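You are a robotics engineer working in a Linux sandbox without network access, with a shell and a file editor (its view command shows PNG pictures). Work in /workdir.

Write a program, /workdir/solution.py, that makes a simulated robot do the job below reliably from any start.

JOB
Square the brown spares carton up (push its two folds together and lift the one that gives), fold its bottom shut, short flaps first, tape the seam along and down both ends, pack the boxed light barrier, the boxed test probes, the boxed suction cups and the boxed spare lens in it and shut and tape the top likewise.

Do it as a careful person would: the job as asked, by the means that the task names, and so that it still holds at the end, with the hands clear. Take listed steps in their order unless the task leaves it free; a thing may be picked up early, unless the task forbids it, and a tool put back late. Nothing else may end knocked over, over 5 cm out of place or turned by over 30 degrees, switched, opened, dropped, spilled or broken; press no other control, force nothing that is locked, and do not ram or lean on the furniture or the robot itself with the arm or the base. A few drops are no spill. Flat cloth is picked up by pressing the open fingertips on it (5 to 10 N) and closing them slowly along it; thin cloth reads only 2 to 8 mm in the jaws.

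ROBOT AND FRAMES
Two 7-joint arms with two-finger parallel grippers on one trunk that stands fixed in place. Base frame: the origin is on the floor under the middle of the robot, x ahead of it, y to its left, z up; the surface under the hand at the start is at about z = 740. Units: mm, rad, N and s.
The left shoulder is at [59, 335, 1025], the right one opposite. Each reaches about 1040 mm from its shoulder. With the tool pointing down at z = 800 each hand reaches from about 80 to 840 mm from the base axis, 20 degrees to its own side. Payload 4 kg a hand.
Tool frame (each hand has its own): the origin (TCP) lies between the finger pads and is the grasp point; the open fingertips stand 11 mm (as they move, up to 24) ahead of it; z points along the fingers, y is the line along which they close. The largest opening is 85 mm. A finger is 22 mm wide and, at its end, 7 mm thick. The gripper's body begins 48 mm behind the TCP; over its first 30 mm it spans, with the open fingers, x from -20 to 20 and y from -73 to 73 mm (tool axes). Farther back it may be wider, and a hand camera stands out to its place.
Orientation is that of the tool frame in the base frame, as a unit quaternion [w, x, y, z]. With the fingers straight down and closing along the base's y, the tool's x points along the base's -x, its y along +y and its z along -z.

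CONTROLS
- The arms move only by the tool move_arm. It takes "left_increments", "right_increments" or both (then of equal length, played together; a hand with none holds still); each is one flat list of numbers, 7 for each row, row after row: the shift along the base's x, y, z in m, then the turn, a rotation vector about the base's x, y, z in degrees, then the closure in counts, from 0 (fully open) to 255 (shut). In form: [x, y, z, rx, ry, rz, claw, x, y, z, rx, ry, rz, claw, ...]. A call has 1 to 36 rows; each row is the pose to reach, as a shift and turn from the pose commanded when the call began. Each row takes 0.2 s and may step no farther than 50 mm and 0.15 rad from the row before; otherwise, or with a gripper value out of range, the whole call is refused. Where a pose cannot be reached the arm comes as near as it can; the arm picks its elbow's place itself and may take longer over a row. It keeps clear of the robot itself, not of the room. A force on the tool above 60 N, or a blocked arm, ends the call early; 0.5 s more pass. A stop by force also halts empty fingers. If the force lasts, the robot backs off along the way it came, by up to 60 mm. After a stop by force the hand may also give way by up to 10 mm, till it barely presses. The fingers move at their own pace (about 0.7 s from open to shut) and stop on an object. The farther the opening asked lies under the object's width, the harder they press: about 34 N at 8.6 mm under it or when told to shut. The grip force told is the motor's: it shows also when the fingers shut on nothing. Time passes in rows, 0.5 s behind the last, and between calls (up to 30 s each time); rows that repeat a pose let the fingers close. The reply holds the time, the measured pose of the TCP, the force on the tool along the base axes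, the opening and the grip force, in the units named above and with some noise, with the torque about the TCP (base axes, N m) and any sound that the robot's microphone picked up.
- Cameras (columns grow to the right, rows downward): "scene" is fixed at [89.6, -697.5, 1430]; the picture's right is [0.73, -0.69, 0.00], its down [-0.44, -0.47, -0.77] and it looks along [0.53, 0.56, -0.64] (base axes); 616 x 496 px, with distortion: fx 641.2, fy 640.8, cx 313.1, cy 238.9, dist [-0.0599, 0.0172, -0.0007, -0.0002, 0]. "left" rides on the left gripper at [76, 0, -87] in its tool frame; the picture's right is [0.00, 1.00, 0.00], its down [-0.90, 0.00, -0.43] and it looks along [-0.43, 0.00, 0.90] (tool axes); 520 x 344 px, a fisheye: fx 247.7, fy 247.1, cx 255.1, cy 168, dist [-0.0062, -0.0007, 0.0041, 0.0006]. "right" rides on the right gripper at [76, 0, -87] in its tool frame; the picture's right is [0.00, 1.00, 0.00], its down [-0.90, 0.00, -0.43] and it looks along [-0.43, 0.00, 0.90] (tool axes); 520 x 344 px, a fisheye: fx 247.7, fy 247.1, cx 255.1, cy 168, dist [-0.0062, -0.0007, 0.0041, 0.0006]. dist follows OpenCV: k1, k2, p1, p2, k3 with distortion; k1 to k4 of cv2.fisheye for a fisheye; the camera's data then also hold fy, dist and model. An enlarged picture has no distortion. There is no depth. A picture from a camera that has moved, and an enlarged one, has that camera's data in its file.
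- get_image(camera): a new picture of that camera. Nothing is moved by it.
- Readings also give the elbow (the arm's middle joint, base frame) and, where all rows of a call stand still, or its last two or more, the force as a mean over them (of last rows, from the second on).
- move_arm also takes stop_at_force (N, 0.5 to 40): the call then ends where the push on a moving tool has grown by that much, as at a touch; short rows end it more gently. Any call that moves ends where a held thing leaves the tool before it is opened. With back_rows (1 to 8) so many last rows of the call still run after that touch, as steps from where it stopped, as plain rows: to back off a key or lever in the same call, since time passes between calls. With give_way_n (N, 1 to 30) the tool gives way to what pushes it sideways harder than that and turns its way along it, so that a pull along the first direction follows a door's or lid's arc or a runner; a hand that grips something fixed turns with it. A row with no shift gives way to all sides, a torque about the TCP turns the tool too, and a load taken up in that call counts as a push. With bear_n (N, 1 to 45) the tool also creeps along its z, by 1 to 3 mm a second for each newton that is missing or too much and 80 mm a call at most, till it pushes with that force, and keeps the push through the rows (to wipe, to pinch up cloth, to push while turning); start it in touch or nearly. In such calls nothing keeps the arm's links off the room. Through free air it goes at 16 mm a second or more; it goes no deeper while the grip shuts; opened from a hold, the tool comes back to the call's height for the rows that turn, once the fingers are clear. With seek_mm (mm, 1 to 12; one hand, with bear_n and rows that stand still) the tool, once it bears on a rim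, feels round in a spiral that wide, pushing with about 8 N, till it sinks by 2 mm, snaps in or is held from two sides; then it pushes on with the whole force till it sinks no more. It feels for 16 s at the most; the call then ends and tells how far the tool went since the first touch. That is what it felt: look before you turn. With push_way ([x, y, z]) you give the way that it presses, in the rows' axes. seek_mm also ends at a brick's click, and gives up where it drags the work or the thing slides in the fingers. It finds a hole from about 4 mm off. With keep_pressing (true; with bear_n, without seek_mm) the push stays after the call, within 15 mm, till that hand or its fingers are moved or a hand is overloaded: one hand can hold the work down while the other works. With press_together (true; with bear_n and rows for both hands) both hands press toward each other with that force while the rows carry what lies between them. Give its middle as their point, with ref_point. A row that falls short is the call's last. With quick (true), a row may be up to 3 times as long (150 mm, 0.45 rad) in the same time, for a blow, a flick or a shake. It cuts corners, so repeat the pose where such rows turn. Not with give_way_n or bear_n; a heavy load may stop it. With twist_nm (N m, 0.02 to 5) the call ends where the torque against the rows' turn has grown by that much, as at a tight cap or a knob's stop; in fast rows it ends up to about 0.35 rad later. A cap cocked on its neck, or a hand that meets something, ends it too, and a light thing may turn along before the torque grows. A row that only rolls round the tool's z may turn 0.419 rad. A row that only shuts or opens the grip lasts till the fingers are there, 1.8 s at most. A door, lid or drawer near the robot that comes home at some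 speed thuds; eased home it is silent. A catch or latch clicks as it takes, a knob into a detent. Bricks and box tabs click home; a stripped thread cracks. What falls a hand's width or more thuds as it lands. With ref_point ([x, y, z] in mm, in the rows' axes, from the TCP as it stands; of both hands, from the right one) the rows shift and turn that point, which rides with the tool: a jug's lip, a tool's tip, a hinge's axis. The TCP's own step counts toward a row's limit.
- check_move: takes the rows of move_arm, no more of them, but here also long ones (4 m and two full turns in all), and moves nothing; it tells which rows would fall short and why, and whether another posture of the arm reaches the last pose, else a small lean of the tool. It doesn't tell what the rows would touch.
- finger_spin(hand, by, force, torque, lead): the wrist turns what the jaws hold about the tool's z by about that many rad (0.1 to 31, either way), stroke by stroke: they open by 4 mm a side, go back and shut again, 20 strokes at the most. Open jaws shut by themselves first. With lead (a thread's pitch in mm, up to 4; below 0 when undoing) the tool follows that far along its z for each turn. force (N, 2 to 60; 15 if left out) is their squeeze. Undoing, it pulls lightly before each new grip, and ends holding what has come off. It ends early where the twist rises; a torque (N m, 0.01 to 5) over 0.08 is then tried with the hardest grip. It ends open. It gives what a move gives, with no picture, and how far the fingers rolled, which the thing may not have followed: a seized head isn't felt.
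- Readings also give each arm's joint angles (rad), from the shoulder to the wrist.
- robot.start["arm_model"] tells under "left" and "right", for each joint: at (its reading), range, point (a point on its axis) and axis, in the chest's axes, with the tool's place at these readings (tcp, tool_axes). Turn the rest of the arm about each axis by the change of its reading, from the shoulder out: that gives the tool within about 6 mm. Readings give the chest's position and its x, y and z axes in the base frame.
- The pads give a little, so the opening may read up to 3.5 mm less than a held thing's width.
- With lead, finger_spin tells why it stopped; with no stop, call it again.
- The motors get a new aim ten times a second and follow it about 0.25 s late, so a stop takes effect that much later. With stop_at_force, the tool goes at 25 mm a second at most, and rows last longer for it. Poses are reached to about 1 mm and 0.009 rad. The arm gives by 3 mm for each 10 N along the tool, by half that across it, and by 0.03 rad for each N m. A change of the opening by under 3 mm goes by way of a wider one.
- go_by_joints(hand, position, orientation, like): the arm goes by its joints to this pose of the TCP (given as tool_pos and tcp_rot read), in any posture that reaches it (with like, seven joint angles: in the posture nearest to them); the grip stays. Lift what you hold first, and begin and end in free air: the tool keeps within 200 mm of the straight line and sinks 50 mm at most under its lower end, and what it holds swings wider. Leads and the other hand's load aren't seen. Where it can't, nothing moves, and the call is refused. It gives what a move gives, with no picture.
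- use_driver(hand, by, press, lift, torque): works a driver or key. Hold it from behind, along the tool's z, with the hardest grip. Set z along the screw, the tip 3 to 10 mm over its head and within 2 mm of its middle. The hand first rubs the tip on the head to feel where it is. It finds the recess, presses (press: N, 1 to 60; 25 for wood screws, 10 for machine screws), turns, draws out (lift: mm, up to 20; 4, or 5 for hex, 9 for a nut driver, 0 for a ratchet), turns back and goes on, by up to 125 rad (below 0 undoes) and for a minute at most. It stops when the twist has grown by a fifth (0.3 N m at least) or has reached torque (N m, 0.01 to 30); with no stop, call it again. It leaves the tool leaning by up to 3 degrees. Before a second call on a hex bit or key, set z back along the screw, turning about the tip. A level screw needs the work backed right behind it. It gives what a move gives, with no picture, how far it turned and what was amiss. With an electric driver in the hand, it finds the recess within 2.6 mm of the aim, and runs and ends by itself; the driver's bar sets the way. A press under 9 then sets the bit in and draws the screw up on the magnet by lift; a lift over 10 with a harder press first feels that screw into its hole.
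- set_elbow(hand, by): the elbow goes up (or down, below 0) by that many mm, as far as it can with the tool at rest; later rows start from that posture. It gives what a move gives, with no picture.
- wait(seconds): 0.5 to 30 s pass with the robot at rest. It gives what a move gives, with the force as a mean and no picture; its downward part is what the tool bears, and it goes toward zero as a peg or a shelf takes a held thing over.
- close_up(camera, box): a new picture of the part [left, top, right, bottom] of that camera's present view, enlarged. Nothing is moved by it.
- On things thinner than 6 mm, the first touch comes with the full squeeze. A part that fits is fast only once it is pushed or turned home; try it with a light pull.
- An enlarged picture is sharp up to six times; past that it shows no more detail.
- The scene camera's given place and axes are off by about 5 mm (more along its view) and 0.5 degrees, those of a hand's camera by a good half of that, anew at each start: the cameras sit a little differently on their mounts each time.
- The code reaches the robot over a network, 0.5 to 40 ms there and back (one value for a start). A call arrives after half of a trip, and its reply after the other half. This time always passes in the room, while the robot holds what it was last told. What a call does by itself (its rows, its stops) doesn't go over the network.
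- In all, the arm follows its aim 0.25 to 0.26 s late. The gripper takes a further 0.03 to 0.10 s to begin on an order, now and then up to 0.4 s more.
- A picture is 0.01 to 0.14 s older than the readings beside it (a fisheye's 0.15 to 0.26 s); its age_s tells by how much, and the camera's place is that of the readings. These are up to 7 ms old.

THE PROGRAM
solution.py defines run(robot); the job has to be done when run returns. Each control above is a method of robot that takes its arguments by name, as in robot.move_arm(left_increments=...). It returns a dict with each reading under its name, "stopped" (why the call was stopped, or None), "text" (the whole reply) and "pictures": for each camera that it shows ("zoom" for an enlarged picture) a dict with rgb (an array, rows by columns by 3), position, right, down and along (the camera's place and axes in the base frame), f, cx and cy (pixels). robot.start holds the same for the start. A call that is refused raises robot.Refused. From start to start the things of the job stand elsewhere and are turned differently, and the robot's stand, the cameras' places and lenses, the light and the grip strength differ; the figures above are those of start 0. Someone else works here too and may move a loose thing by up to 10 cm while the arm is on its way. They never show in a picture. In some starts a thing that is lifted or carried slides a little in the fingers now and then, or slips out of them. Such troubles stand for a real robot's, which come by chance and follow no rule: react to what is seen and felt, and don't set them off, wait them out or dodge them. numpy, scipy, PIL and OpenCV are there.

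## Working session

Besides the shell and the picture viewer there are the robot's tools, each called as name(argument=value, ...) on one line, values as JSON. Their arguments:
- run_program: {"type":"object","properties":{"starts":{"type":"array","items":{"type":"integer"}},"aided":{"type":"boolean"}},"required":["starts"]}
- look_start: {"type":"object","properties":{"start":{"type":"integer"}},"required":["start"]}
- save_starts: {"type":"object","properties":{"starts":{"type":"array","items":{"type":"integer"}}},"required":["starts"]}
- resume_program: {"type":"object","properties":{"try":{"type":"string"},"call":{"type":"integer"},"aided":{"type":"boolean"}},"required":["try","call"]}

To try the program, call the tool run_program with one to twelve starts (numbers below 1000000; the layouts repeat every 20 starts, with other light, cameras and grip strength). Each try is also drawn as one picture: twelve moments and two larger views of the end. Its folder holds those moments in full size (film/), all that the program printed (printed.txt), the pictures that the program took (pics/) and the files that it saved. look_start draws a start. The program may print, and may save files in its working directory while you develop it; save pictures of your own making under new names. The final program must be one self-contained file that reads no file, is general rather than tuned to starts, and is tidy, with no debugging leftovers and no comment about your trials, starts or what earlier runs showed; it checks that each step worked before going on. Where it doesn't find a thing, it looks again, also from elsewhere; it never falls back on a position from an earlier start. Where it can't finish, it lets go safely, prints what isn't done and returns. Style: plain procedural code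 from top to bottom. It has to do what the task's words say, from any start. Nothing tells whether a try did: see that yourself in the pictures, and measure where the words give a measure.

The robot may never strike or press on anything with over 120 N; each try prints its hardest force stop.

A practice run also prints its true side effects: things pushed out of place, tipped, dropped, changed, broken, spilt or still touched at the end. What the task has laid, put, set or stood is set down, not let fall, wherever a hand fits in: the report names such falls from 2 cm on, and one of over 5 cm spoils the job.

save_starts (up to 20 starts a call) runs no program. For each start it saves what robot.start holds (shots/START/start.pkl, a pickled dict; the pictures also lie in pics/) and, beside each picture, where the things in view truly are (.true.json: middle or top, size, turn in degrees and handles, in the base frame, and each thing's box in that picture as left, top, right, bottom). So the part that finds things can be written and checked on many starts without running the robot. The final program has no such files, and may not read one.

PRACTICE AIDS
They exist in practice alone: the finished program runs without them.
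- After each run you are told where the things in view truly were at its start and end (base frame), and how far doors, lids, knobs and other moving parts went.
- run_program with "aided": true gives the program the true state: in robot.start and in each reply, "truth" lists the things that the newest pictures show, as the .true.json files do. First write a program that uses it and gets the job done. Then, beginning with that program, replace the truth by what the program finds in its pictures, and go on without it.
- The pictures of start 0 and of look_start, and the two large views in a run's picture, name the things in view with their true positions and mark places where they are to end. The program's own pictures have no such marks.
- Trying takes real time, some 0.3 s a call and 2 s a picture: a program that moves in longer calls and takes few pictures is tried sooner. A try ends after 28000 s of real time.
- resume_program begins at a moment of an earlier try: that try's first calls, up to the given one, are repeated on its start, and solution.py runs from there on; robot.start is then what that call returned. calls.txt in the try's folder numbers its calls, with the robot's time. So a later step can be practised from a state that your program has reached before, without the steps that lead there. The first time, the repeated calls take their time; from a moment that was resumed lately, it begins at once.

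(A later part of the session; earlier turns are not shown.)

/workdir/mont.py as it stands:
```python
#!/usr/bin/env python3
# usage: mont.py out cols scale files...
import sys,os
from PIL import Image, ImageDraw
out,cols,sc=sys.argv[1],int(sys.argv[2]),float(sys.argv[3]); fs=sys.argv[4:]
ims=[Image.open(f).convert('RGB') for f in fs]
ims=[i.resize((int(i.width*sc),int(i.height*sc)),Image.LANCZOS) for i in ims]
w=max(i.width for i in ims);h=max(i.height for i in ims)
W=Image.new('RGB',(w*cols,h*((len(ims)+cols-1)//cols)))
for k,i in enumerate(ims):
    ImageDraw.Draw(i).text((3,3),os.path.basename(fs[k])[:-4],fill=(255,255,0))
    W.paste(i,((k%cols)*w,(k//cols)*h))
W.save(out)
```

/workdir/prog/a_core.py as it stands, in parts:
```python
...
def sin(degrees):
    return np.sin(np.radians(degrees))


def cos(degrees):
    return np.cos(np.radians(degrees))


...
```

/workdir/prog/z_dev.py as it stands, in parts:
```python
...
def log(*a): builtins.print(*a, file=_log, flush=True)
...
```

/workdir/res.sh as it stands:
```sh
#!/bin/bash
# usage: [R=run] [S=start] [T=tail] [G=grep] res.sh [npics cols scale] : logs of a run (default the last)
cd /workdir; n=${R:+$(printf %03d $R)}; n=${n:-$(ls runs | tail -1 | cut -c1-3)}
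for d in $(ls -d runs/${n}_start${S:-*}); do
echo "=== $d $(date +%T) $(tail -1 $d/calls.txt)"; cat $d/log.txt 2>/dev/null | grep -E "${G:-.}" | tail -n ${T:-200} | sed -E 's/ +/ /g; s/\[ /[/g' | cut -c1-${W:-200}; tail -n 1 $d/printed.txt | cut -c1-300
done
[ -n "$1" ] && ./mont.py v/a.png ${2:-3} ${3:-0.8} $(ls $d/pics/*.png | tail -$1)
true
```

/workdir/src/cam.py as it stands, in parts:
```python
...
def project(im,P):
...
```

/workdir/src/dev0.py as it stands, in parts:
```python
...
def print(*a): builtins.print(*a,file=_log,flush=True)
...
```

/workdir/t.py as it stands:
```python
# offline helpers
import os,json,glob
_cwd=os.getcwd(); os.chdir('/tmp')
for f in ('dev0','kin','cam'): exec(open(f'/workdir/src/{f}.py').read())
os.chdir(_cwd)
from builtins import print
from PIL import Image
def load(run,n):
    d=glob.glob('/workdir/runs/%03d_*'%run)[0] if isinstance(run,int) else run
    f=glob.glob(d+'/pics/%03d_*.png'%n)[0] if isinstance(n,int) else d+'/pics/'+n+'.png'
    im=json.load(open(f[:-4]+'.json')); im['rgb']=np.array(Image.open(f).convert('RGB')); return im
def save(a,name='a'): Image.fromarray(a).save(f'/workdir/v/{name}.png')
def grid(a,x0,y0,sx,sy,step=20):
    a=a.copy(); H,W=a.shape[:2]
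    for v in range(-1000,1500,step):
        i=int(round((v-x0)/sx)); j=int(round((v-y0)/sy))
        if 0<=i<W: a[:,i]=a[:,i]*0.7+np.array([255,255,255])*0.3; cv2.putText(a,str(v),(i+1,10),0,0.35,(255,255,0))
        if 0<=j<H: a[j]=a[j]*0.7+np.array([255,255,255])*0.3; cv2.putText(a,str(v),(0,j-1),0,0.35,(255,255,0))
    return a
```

View /workdir/v/a.png

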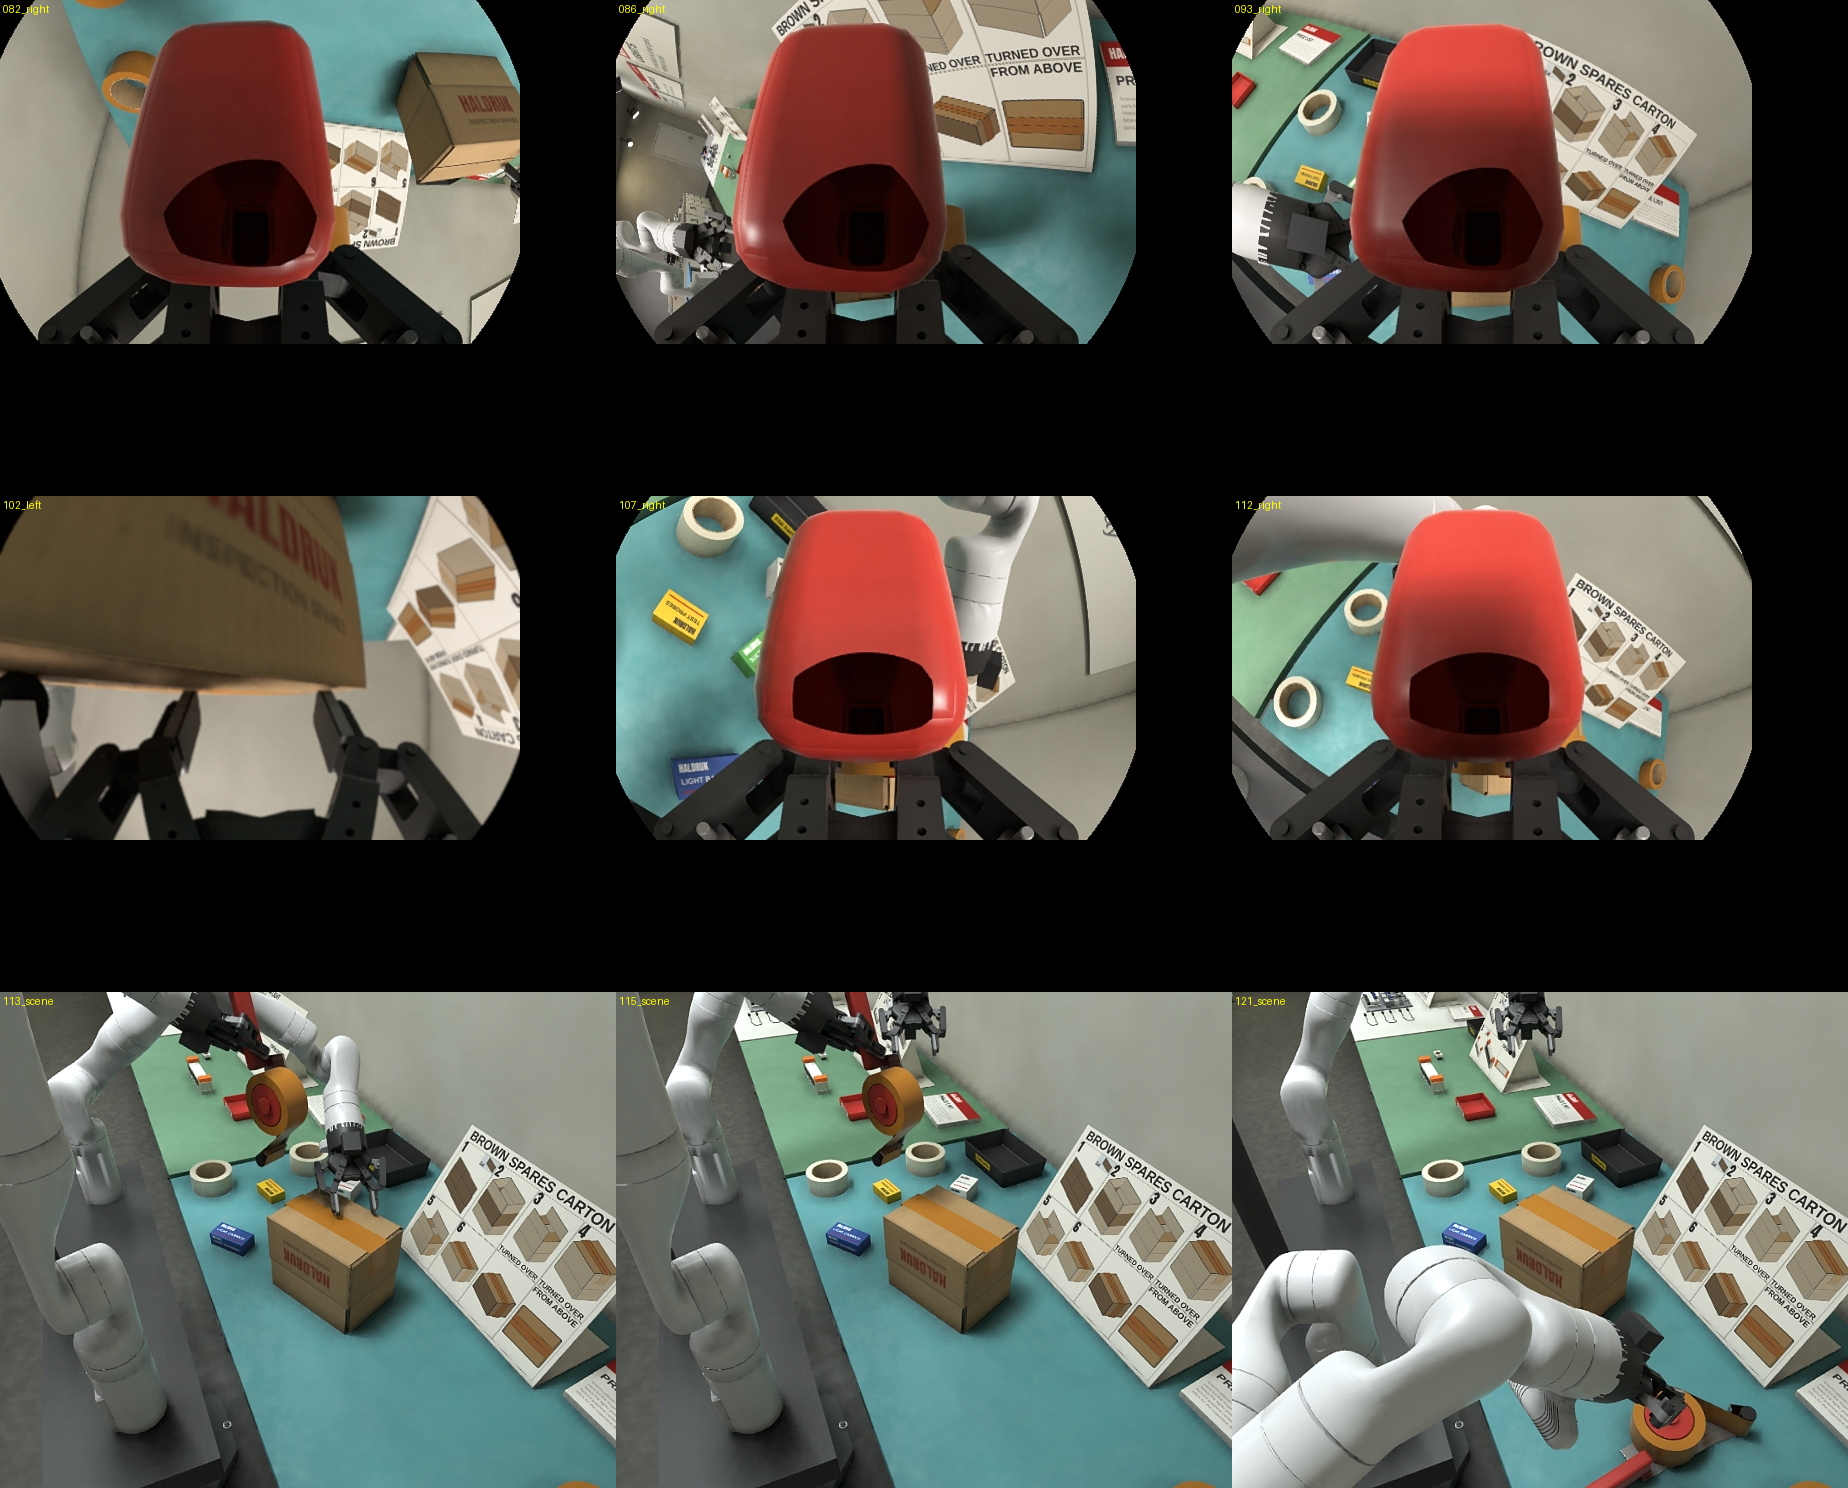

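```bash
cd /workdir && python3 -c "
from PIL import Image
a=Image.open('runs/039_start24/pics/115_scene.png').crop((255,185,425,350)).resize((680,660),Image.LANCZOS).save('v/a.png')"; ls runs/039_start*/pics | wc -l; for s in 4 24 44 64; do ls runs/039_start$s/pics | wc -l; head -c 0 /dev/null; grep VARIANT runs/039_start$s/log.txt; done
```

```text
273
32
VARIANT 1
78
VARIANT 0
78
VARIANT 3
78
VARIANT 2
```

View /workdir/v/a.png

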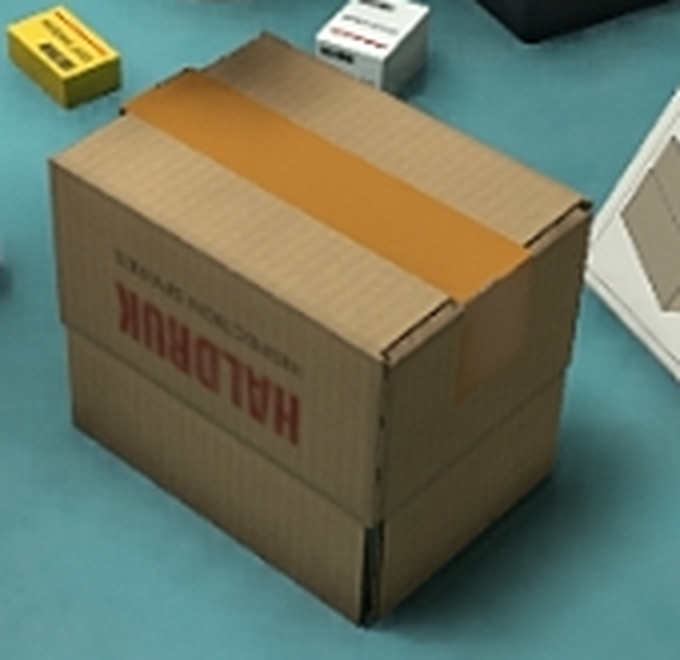

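```bash
cd /workdir && cat > /tmp/lay.py <<'E'
import json,glob,pickle,numpy as np
for s in range(20):
    T={}
    for f in glob.glob(f'shots/{s}/pics/*.true.json'):
        for t in json.load(open(f))['things']: T[t['name']]=t
    c=T['brown spares carton']; g=[t for n,t in T.items() if 'gun' in n or 'dispenser' in n]
    yaw=(c['yaw']+90+180)%360-180; a=np.radians(yaw); ce=np.array(c['centre'][:2])-70*np.array([-np.sin(a),np.cos(a)])
    print(s,'flat',ce.round(),yaw,'gun',g[0]['centre'][:2] if g else None,*['%s(%d,%d,%d)'%(n[6:9],*t['centre'][:2],t['yaw']) for n,t in sorted(T.items()) if n.startswith('boxed')])
print(sorted(n for n in T if 'carton' not in n))
E
python3 /tmp/lay.py; python3 -c "import cv2,scipy,numpy;print(cv2.__version__,scipy.__version__,numpy.__version__)"; nproc; free -g | head -2
cat > /tmp/c1.py <<'E'
import pickle,numpy as np
from scipy.spatial.transform import Rotation as R
np.set_printoptions(precision=2,suppress=True,linewidth=200)
for s in range(8):
    d=pickle.load(open(f'shots/{s}/start.pkl','rb'))
    for h in ('left','right'):
        w,x,y,z=d[h+'_tcp_rot']; M=R.from_quat([x,y,z,w]).as_matrix(); p=d['pictures'][h]
        print(s,h,M.T@(np.array(p['position'])-d[h+'_tool_pos']),M.T@p['along'],M.T@p['right'],p['f'],p['cx'],p['cy'],p['rgb'].shape)
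print(p.keys())
E
python3 /tmp/c1.py
```

```text
0 flat [ 543. -214.] -18.0 gun None lig(499,59,-104) spa(705,103,-151) suc(584,58,76) tes(384,-52,-72)
1 flat [ 425. -273.] 16.0 gun [489.0, -566.0] lig(523,175,17) spa(488,-38,-153) suc(492,66,0) tes(375,-1,136)
2 flat [ 529. -250.] 1.0 gun [489.0, -516.0] lig(484,-2,161) spa(502,187,-48) suc(706,23,-24) tes(361,150,37)
3 flat [ 329. -258.] -3.0 gun [389.0, -516.0] lig(231,115,86) spa(364,122,-65) suc(378,-33,0) tes(565,77,-170)
4 flat [ 466. -240.] 11.0 gun None lig(315,10,-53) spa(637,83,-53) suc(507,37,-11) tes(457,158,103)
5 flat [ 343. -234.] 10.0 gun [389.0, -516.0] lig(262,131,5) spa(448,184,51) suc(409,70,-93) tes(517,-2,56)
6 flat [ 451. -187.] 90.0 gun [389.0, -516.0] lig(230,56,88) spa(561,163,80) suc(357,75,101) tes(436,71,-71)
7 flat [ 460. -287.] -3.0 gun [489.0, -566.0] lig(362,82,137) spa(487,-33,-15) suc(587,4,-137) tes(607,125,-92)
8 flat [ 467. -200.] -2.0 gun None lig(409,35,-21) spa(431,135,132) suc(296,20,-165) tes(627,47,72)
4.12.0 1.16.1 2.3.5
2
               total        used        free      shared  buff/cache   available
Mem:               3           0           3           0           0           3
0 left [ 75.7   1.5 -85.8] [-0.43  0.    0.9 ] [ 0.  1. -0.] 247.7 255.1 168.0 (344, 520, 3)
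0 right [ 76.83  -0.4  -86.35] [-0.43  0.    0.9 ] [ 0.  1. -0.] 247.7 255.1 168.0 (344, 520, 3)
1 left [ 77.9   0.6 -85.6] [-0.43  0.    0.9 ] [0. 1. 0.] 247.7 255.1 168.0 (344, 520, 3)
1 right [ 76.23  -0.85 -86.55] [-0.43 -0.    0.9 ] [-0.  1.  0.] 247.7 255.1 168.0 (344, 520, 3)
2 left [ 74.8  -0.1 -85.5] [-0.43 -0.    0.9 ] [-0.  1.  0.] 247.7 255.1 168.0 (344, 520, 3)
2 right [ 76.7   0.4 -86.5] [-0.43 -0.    0.9 ] [-0.  1. -0.] 247.7 255.1 168.0 (344, 520, 3)
3 left [ 76.8  -1.1 -85.7] [-0.43  0.    0.9 ] [ 0.  1. -0.] 247.7 255.1 168.0 (344, 520, 3)
3 right [ 76.    0.3 -86.4] [-0.43  0.    0.9 ] [ 0.  1. -0.] 247.7 255.1 168.0 (344, 520, 3)
4 left [ 75.2  -0.4 -85.7] [-0.43 -0.    0.9 ] [-0.  1.  0.] 247.7 255.1 168.0 (344, 520, 3)
4 right [ 76.5   0.9 -86.5] [-0.43 -0.    0.9 ] [-0.  1.  0.] 247.7 255.1 168.0 (344, 520, 3)
5 left [ 75.    1.  -85.5] [-0.43 -0.    0.9 ] [0. 1. 0.] 247.7 255.1 168.0 (344, 520, 3)
5 right [ 77.    0.3 -86.5] [-0.43 -0.    0.9 ] [0. 1. 0.] 247.7 255.1 168.0 (344, 520, 3)
6 left [ 76.5    1.13 -86.  ] [-0.43  0.    0.9 ] [ 0.  1. -0.] 247.7 255.1 168.0 (344, 520, 3)
6 right [ 76.8  -0.4 -86.7] [-0.43  0.    0.9 ] [ 0.  1. -0.] 247.7 255.1 168.0 (344, 520, 3)
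7 left [ 77.6   0.8 -85.5] [-0.43  0.    0.9 ] [ 0.  1. -0.] 247.7 255.1 168.0 (344, 520, 3)
7 right [ 76.1   -0.55 -86.4 ] [-0.43  0.    0.9 ] [-0.  1. -0.] 247.7 255.1 168.0 (344, 520, 3)
dict_keys(['position', 'right', 'down', 'along', 'f', 'cx', 'cy', 'fy', 'dist', 'model', 'age_s', 'rgb'])Traceback (most recent call last):
  File "/tmp/lay.py", line 6, in <module>
    c=T['brown spares carton']; g=[t for n,t in T.items() if 'gun' in n or 'dispenser' in n]
      ~^^^^^^^^^^^^^^^^^^^^^^^
KeyError: 'brown spares carton'
```

```bash
cd /workdir && sed -i "s/    c=T\['brown spares carton'\];/    c=T.get('brown spares carton',{'yaw':0,'centre':[0,0]});/" /tmp/lay.py && python3 /tmp/lay.py | tail -12; ./mont.py v/a.png 3 1.0 shots/{0,1,2}/pics/000_left.png shots/{3,6,9}/pics/000_right.png
```

```text
9 flat [70. -0.] 90 gun [439.0, -616.0] lig(602,5,-57) spa(503,29,-64) suc(295,-51,-84) tes(471,-65,56)
10 flat [ 463. -229.] 10.0 gun [439.0, -516.0] lig(329,42,95) spa(389,201,-89) suc(576,144,-11) tes(417,24,-47)
11 flat [ 411. -255.] 5.0 gun None lig(326,70,147) spa(450,69,174) suc(590,-34,-96) tes(382,175,25)
12 flat [ 465. -289.] 11.0 gun None lig(402,-22,-108) spa(486,55,10) suc(603,177,-88) tes(577,-28,3)
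13 flat [ 426. -105.] -9.0 gun None lig(398,217,-121) spa(603,203,-148) suc(536,292,-175) tes(505,209,63)
14 flat [380. -85.] -14.0 gun None lig(277,192,-119) spa(513,257,149) suc(475,162,31) tes(397,262,-151)
15 flat [ 449. -270.] -16.0 gun [389.0, -566.0] lig(392,140,48) spa(267,-12,22) suc(524,98,38) tes(472,-21,5)
16 flat [ 369. -146.] -13.0 gun [439.0, -516.0] lig(474,95,77) spa(319,181,-166) suc(612,133,-142) tes(440,214,-160)
17 flat [ 347. -167.] -53.0 gun [389.0, -516.0] lig(304,77,-78) spa(518,165,122) suc(228,-34,-14) tes(512,52,-174)
18 flat [ 438. -328.] 15.0 gun [439.0, -616.0] lig(496,-27,100) spa(405,-93,-130) suc(567,-78,95) tes(289,50,23)
19 flat [529. -87.] -122.0 gun None lig(399,197,-107) spa(583,267,47) suc(490,196,59) tes(391,84,-133)
['boxed light barrier', 'boxed spare lens', 'boxed suction cups', 'boxed test probes']
```

View /workdir/v/a.png

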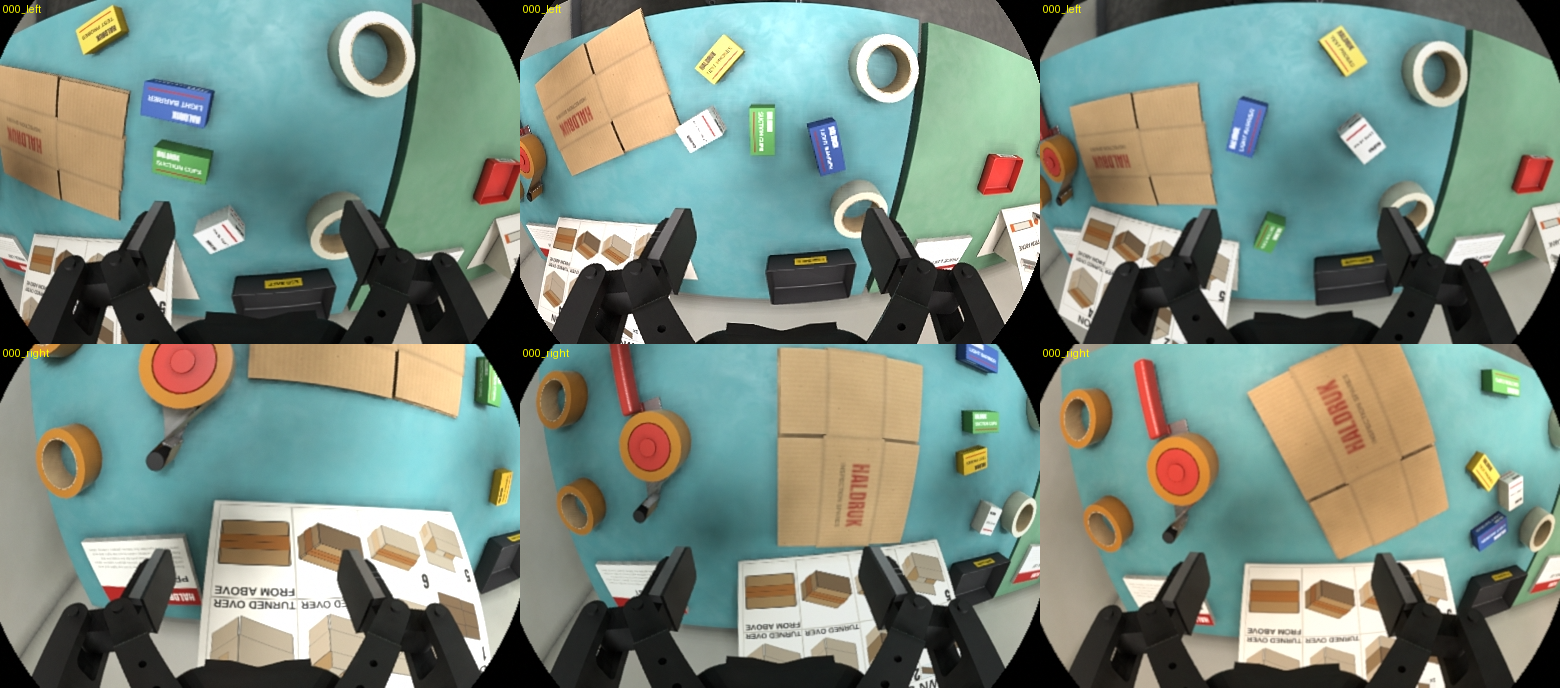

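```bash
cd /workdir && cat > /tmp/col.py <<'E'
exec(open('/workdir/t.py').read())
import pickle
np.set_printoptions(precision=2,suppress=True,linewidth=200)
out={}
names=set()
for s in range(20):
    d=pickle.load(open(f'shots/{s}/start.pkl','rb'))
    for h in ('left','right'):
        im=d['pictures'][h]; T={t['name']:t for t in json.load(open(f'shots/{s}/pics/000_{h}.true.json'))['things']}; names|=set(T)
        rgb=im['rgb'].astype(float)+4; A=np.log(rgb[...,0]/rgb[...,1]); B=np.log(rgb[...,2]/rgb[...,1]); L=np.log(rgb[...,1])
        F=np.stack([A,B,L],-1); teal=(A<-0.3)&(abs(B-0.05)<0.17)&(L>3.5); t0=np.median(F[teal],0)
        out.setdefault('teal',[]).append(t0); out.setdefault('teal5',[]).append(np.percentile(F[teal],5,0)); out.setdefault('teal95',[]).append(np.percentile(F[teal],95,0))
        for n,t in T.items():
            if n.startswith('boxed') or n=='brown spares carton':
                a=np.radians(t['yaw']); g=np.stack(np.meshgrid(np.linspace(-.4,.4,15),np.linspace(-.4,.4,15)),-1).reshape(-1,2)*t['size'][:2]
                P=np.c_[g@np.array([[np.cos(a),np.sin(a)],[-np.sin(a),np.cos(a)]])+t['centre'][:2],np.full(len(g),t['foot_top_z'][1])]
                uv=project(im,P).round().astype(int)
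                if uv[:,0].min()<40 or uv[:,0].max()>480 or uv[:,1].min()<0 or uv[:,1].max()>200: continue
                m=np.median(F[uv[:,1],uv[:,0]],0); out.setdefault(n,[]).append(m); out.setdefault(n+'-t',[]).append(m-t0)
for k,v in out.items():
    v=np.array(v); print('%-24s'%k,len(v),'min',v.min(0),'med',np.median(v,0),'max',v.max(0))
print([n for n in names if 'carton' not in n])
for s in range(20):
    for f in glob.glob(f'shots/{s}/pics/*.true.json'):
        w=[t['now'] for t in json.load(open(f))['things'] if t['name'].endswith('left wall')]
        if w: print(w[0],end=' '); break
E
python3 /tmp/col.py
```

```text
teal                     40 min [-0.52 -0.1   4.97] med [-0.42 -0.01  5.11] max [-0.31  0.05  5.27]
teal5                    40 min [-0.59 -0.11  4.49] med [-0.48 -0.02  4.72] max [-0.32  0.02  5.08]
teal95                   40 min [-0.42 -0.09  5.17] med [-0.34  0.01  5.32] max [-0.3   0.06  5.51]
brown spares carton      28 min [ 0.11 -0.43  5.01] med [ 0.2  -0.33  5.14] max [ 0.25 -0.28  5.33]
brown spares carton-t    28 min [ 0.56 -0.34 -0.07] med [ 0.61 -0.33  0.02] max [ 0.63 -0.31  0.19]
boxed light barrier      22 min [-0.28  0.3   4.43] med [-0.18  0.38  4.97] max [-0.02  0.48  5.13]
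boxed light barrier-t    22 min [ 0.18  0.3  -0.69] med [ 0.24  0.38 -0.18] max [ 0.29  0.46 -0.04]
boxed test probes        29 min [-0.01 -1.08  5.16] med [ 0.07 -0.75  5.41] max [ 0.19 -0.44  5.55]
boxed test probes-t      29 min [ 0.4  -1.13  0.01] med [ 0.49 -0.74  0.28] max [ 0.62 -0.46  0.38]
boxed suction cups       21 min [-0.46 -0.53  4.93] med [-0.31 -0.46  5.3 ] max [-0.22 -0.27  5.49]
boxed suction cups-t     21 min [ 0.02 -0.51 -0.29] med [ 0.1  -0.45  0.16] max [ 0.16 -0.28  0.37]
boxed spare lens         22 min [-0.12 -0.14  5.3 ] med [ 0.   -0.01  5.49] max [0.04 0.01 5.56]
boxed spare lens-t       22 min [ 0.33 -0.06  0.21] med [ 0.42 -0.01  0.37] max [0.48 0.03 0.51]
['boxed suction cups', 'brown tape roll', 'boxed spare lens', 'black antistatic tote', 'red tape gun', 'cream tape roll', 'leaflet', 'boxed light barrier', 'boxed test probes']
2.0 2.0 2.0 2.0 2.0 2.0 2.0 2.0 2.0 2.0 2.0 2.0 2.0 2.0 2.0 2.0 2.0 2.0 
```

```bash
cd /workdir && R=39 S=64 G='^(look|shorts|pinch|52|near|shut|held|wall|middle| +true)' W=170 ./res.sh; R=39 S=44 G='^(look|shorts|pinch|52|near|shut|held|wall|middle| +true)' W=170 ./res.sh; d=runs/039_start64/pics; ./mont.py v/a.png 3 1.0 $d/022_right.png $d/048_right.png runs/039_start44/pics/048_right.png
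```

```text
=== runs/039_start64 05:46:59 104 201.5 s get_image
look t40 #18 [459, -163, 742] -88.0 0 bb=0 bt=0 bw=102.7 lb=1.2 lt=0 lw=77.3 rb=-0 rt=-0.2 rw=77.3 F [-0.9 1.2 0. ] [0. 0.7 0.3] w 62 85 
look t80 #41 [384, -239, 861] -72.0 90 bb=0 bt=0.5 bw=91.5 fb=0.2 ft=-0.3 lb=1.2 lt=0 lw=88.5 rb=-0 rw=88.5 F [0.4 -0.6 0.4] [0.2 0.2 -1.3] w 54 85 
 true carton [452.6 -218.6 861.5] 18.0 88.5
shorts t91 #46 [393, -261, 861] -72.0 90 bb=0 bt=0.3 bw=90.4 fb=0.2 ft=-0.1 lb=90.9 lt=-0 lw=89.6 rb=90.6 rw=89.6 F [0.7 -0.8 2.8] [-0.8 1. 5.2] w 60 85 
pinched t96 #50 [393, -261, 861] -72.0 90 bb=0.5 bt=0.2 bw=90.4 fb=0.2 ft=0 lb=90.5 lt=-0 lw=89.6 rb=90.7 rw=89.6 F [-0.2 -0.5 0.2] [-1.4 -0.9 5.4] w 3 86 
52 t99 #52 [391, -262, 861] -71.0 90 bb=51.3 bt=0.2 bw=90.5 fb=0.2 ft=1 lb=91.6 lt=-0 lw=89.5 rb=91.3 rw=89.5 F [0.7 -0.6 -1.2] [-1.1 0. 4.7] w 3 85 
near t105 #54 [393, -261, 861] -71.0 90 bb=51.8 bw=90.9 fb=90 ft=-0 lb=89.7 lt=-0 lw=89.1 rb=89.7 rt=-0.2 rw=89.1 F [3.8 1.1 -0.3] [-4.4 -2.8 7.8] w 3 86 
shut t115 #59 [395, -260, 861] -70.0 90 bb=81.8 bw=91.7 fb=90.3 ft=-0.9 lb=90 lt=-0 lw=88.3 rb=90 rt=-0.2 rw=88.3 F [-1.6 5.9 14.2] [0.7 -0.7 5.9] w 57 85 
held t117 #61 [394, -260, 861] -70.0 90 bb=81.9 bt=0.9 bw=91.7 fb=90.3 ft=-0.8 lb=90 lt=-0 lw=88.3 rb=90 rw=88.3 F [-2. 5.7 15.8] [0.6 -0.6 -0.4] w 57 85 
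 true carton [461.9 -237.5 861.5] 20.0 88.3
wall t137 #73 [395, -261, 861] -70.0 90 bb=81.7 bt=0.8 bw=92 fb=90.3 ft=-0.7 lb=90 lt=-0 lw=88.1 rb=90 F [-1.5 4.1 14.5] [3. -8.2 -3.7] w 56 22 
middle t156 #79 [377, -260, 861] -80.0 90 bb=72.4 bt=0.4 bw=89.5 fb=86.2 ft=0.7 lb=89.4 lt=-0 lw=90.5 rb=89.4 F [-1. 1.9 5.9] [0.3 -0.8 -2.6] w 54 22 {'rip': 2, 'snap': 1
=== runs/039_start44 05:46:59 102 195.2 s get_image
look t37 #18 [457, -160, 742] -89.0 0 bb=0 bt=0 bw=103.4 lb=1.3 lt=0 lw=76.6 rb=-0 rt=-0 rw=76.6 F [0. -0.3 1.4] [0.4 0.2 0.5] w 62 85 
look t74 #40 [385, -205, 861] -76.0 90 bb=0 bt=0.6 bw=92.3 fb=0.3 ft=0.1 lb=1.2 lt=0 lw=87.7 rb=-0 rw=87.7 F [0.5 0.1 0.2] [-0.2 0.3 -0.5] w 53 85 
 true carton [455.1 -190.4 861.5] 14.0 87.7
shorts t85 #45 [392, -225, 861] -76.0 90 bb=0 bt=0.3 bw=90.9 fb=0.3 ft=0.4 lb=94.1 lt=-0 lw=89.1 rb=92.8 rw=89.1 F [0.2 -1.1 2.4] [0.5 -1.4 5. ] w 60 86 
pinched t90 #49 [391, -225, 861] -76.0 90 bb=0.3 bt=0 bw=90.9 fb=0.3 ft=0.8 lb=94.4 lt=-0 lw=89.1 rb=93.2 rw=89.1 F [2.6 0.2 0. ] [-2.2 -0.9 6.8] w 4 86 
52 t92 #51 [390, -225, 861] -75.0 90 bb=50.9 bt=0.1 bw=90.6 fb=0.3 ft=1.2 lb=96.1 lt=-0 lw=89.4 rb=94.1 rw=89.4 F [2.2 0.1 0. ] [-1. 0.3 4.7] w 4 86 
near t98 #53 [394, -224, 861] -75.0 90 bb=51.6 bw=90.7 fb=90.3 ft=-0.6 lb=90 lt=-0 lw=89.3 rb=90 rt=-0 rw=89.3 F [6. 0.7 0.1] [-7.3 -2.2 17.3] w 4 86 
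shut t109 #58 [397, -223, 861] -75.0 90 bb=89.7 bw=90.7 fb=90.3 ft=-3.3 lb=90 lt=-0 lw=89.3 rb=90 rt=-0 rw=89.3 F [-1.8 0.7 15.9] [0.7 -0.4 12.6] w 56 86 
held t111 #60 [397, -223, 861] -75.0 90 bb=90 bt=3.4 bw=90.7 fb=90.3 ft=-3.2 lb=90 lt=-0 lw=89.3 rb=90 rw=89.3 F [-2.9 2.3 16.3] [-0.6 1.1 0. ] w 56 85 
 true carton [466.3 -205.3 861.5] 15.0 89.3
wall t134 #72 [397, -222, 862] -75.0 90 bb=90.3 bt=3.5 bw=90.7 fb=90.3 ft=-3.3 lb=90 lt=-0 lw=89.3 rb=90 F [-2.2 2.9 18. ] [1.4 -7.1 -3.9] w 56 22 
middle t150 #77 [397, -223, 861] -75.0 90 bb=90.3 bt=3.5 bw=90.7 fb=90.3 ft=-3.3 lb=90 lt=-0 lw=89.3 rb=90 F [-1.4 0.3 16.4] [-0.2 -2.1 5.2] w 56 22 {'rip': 5}Traceback (most recent call last):
  File "/workdir/./mont.py", line 6, in <module>
    ims=[Image.open(f).convert('RGB') for f in fs]
         ~~~~~~~~~~^^^
    fp = builtins.open(filename, "rb")
FileNotFoundError: [Errno 2] No such file or directory: 'runs/039_start64/pics/022_right.png'
```

View /workdir/v/a.png

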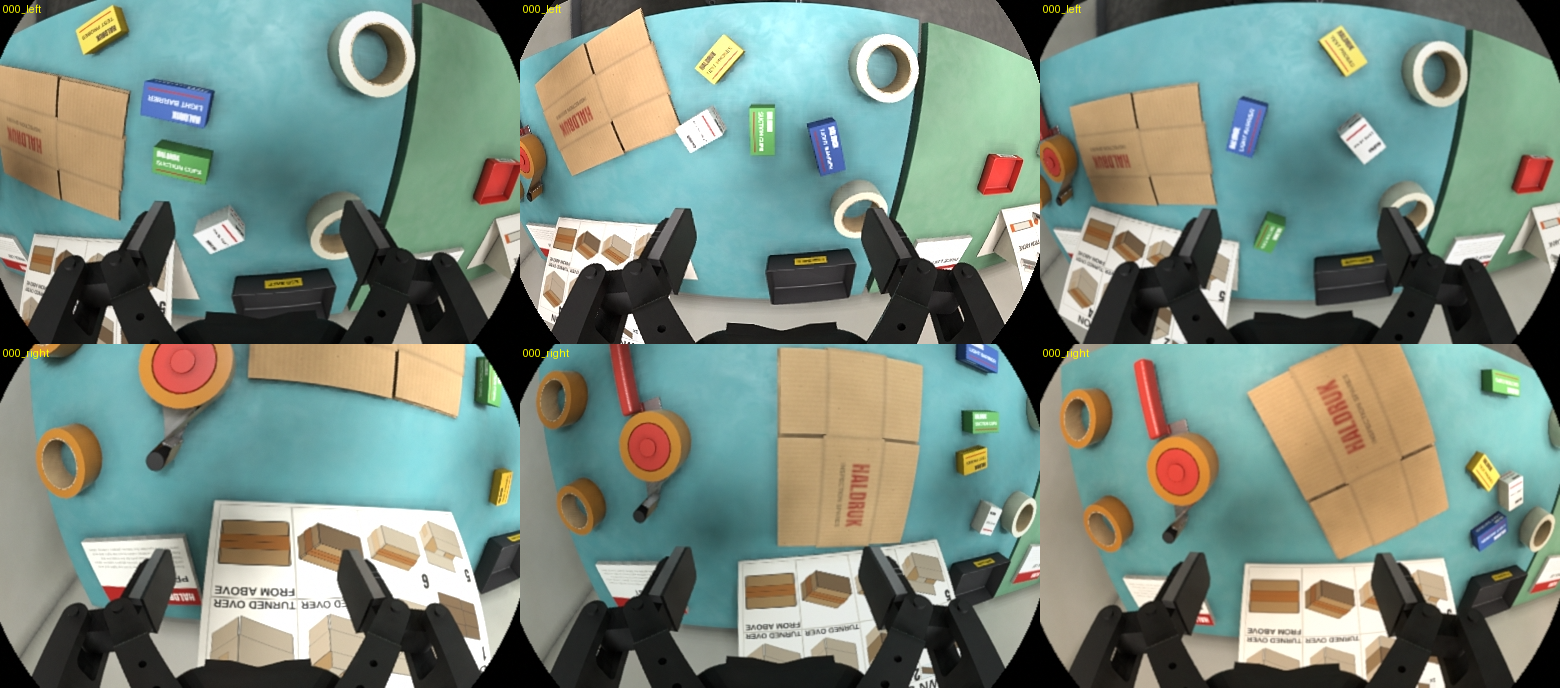

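```bash
cd /workdir && sed -i 's/^ims=\[Image.open/if os.path.exists(out): os.remove(out)\nims=[Image.open/' mont.py; ./mont.py v/a.png 3 1.0 $(ls runs/039_start64/pics/*right.png | sed -n 2,3p) $(ls runs/039_start44/pics/*right.png | sed -n 3p)
```

```text
(no output)
```

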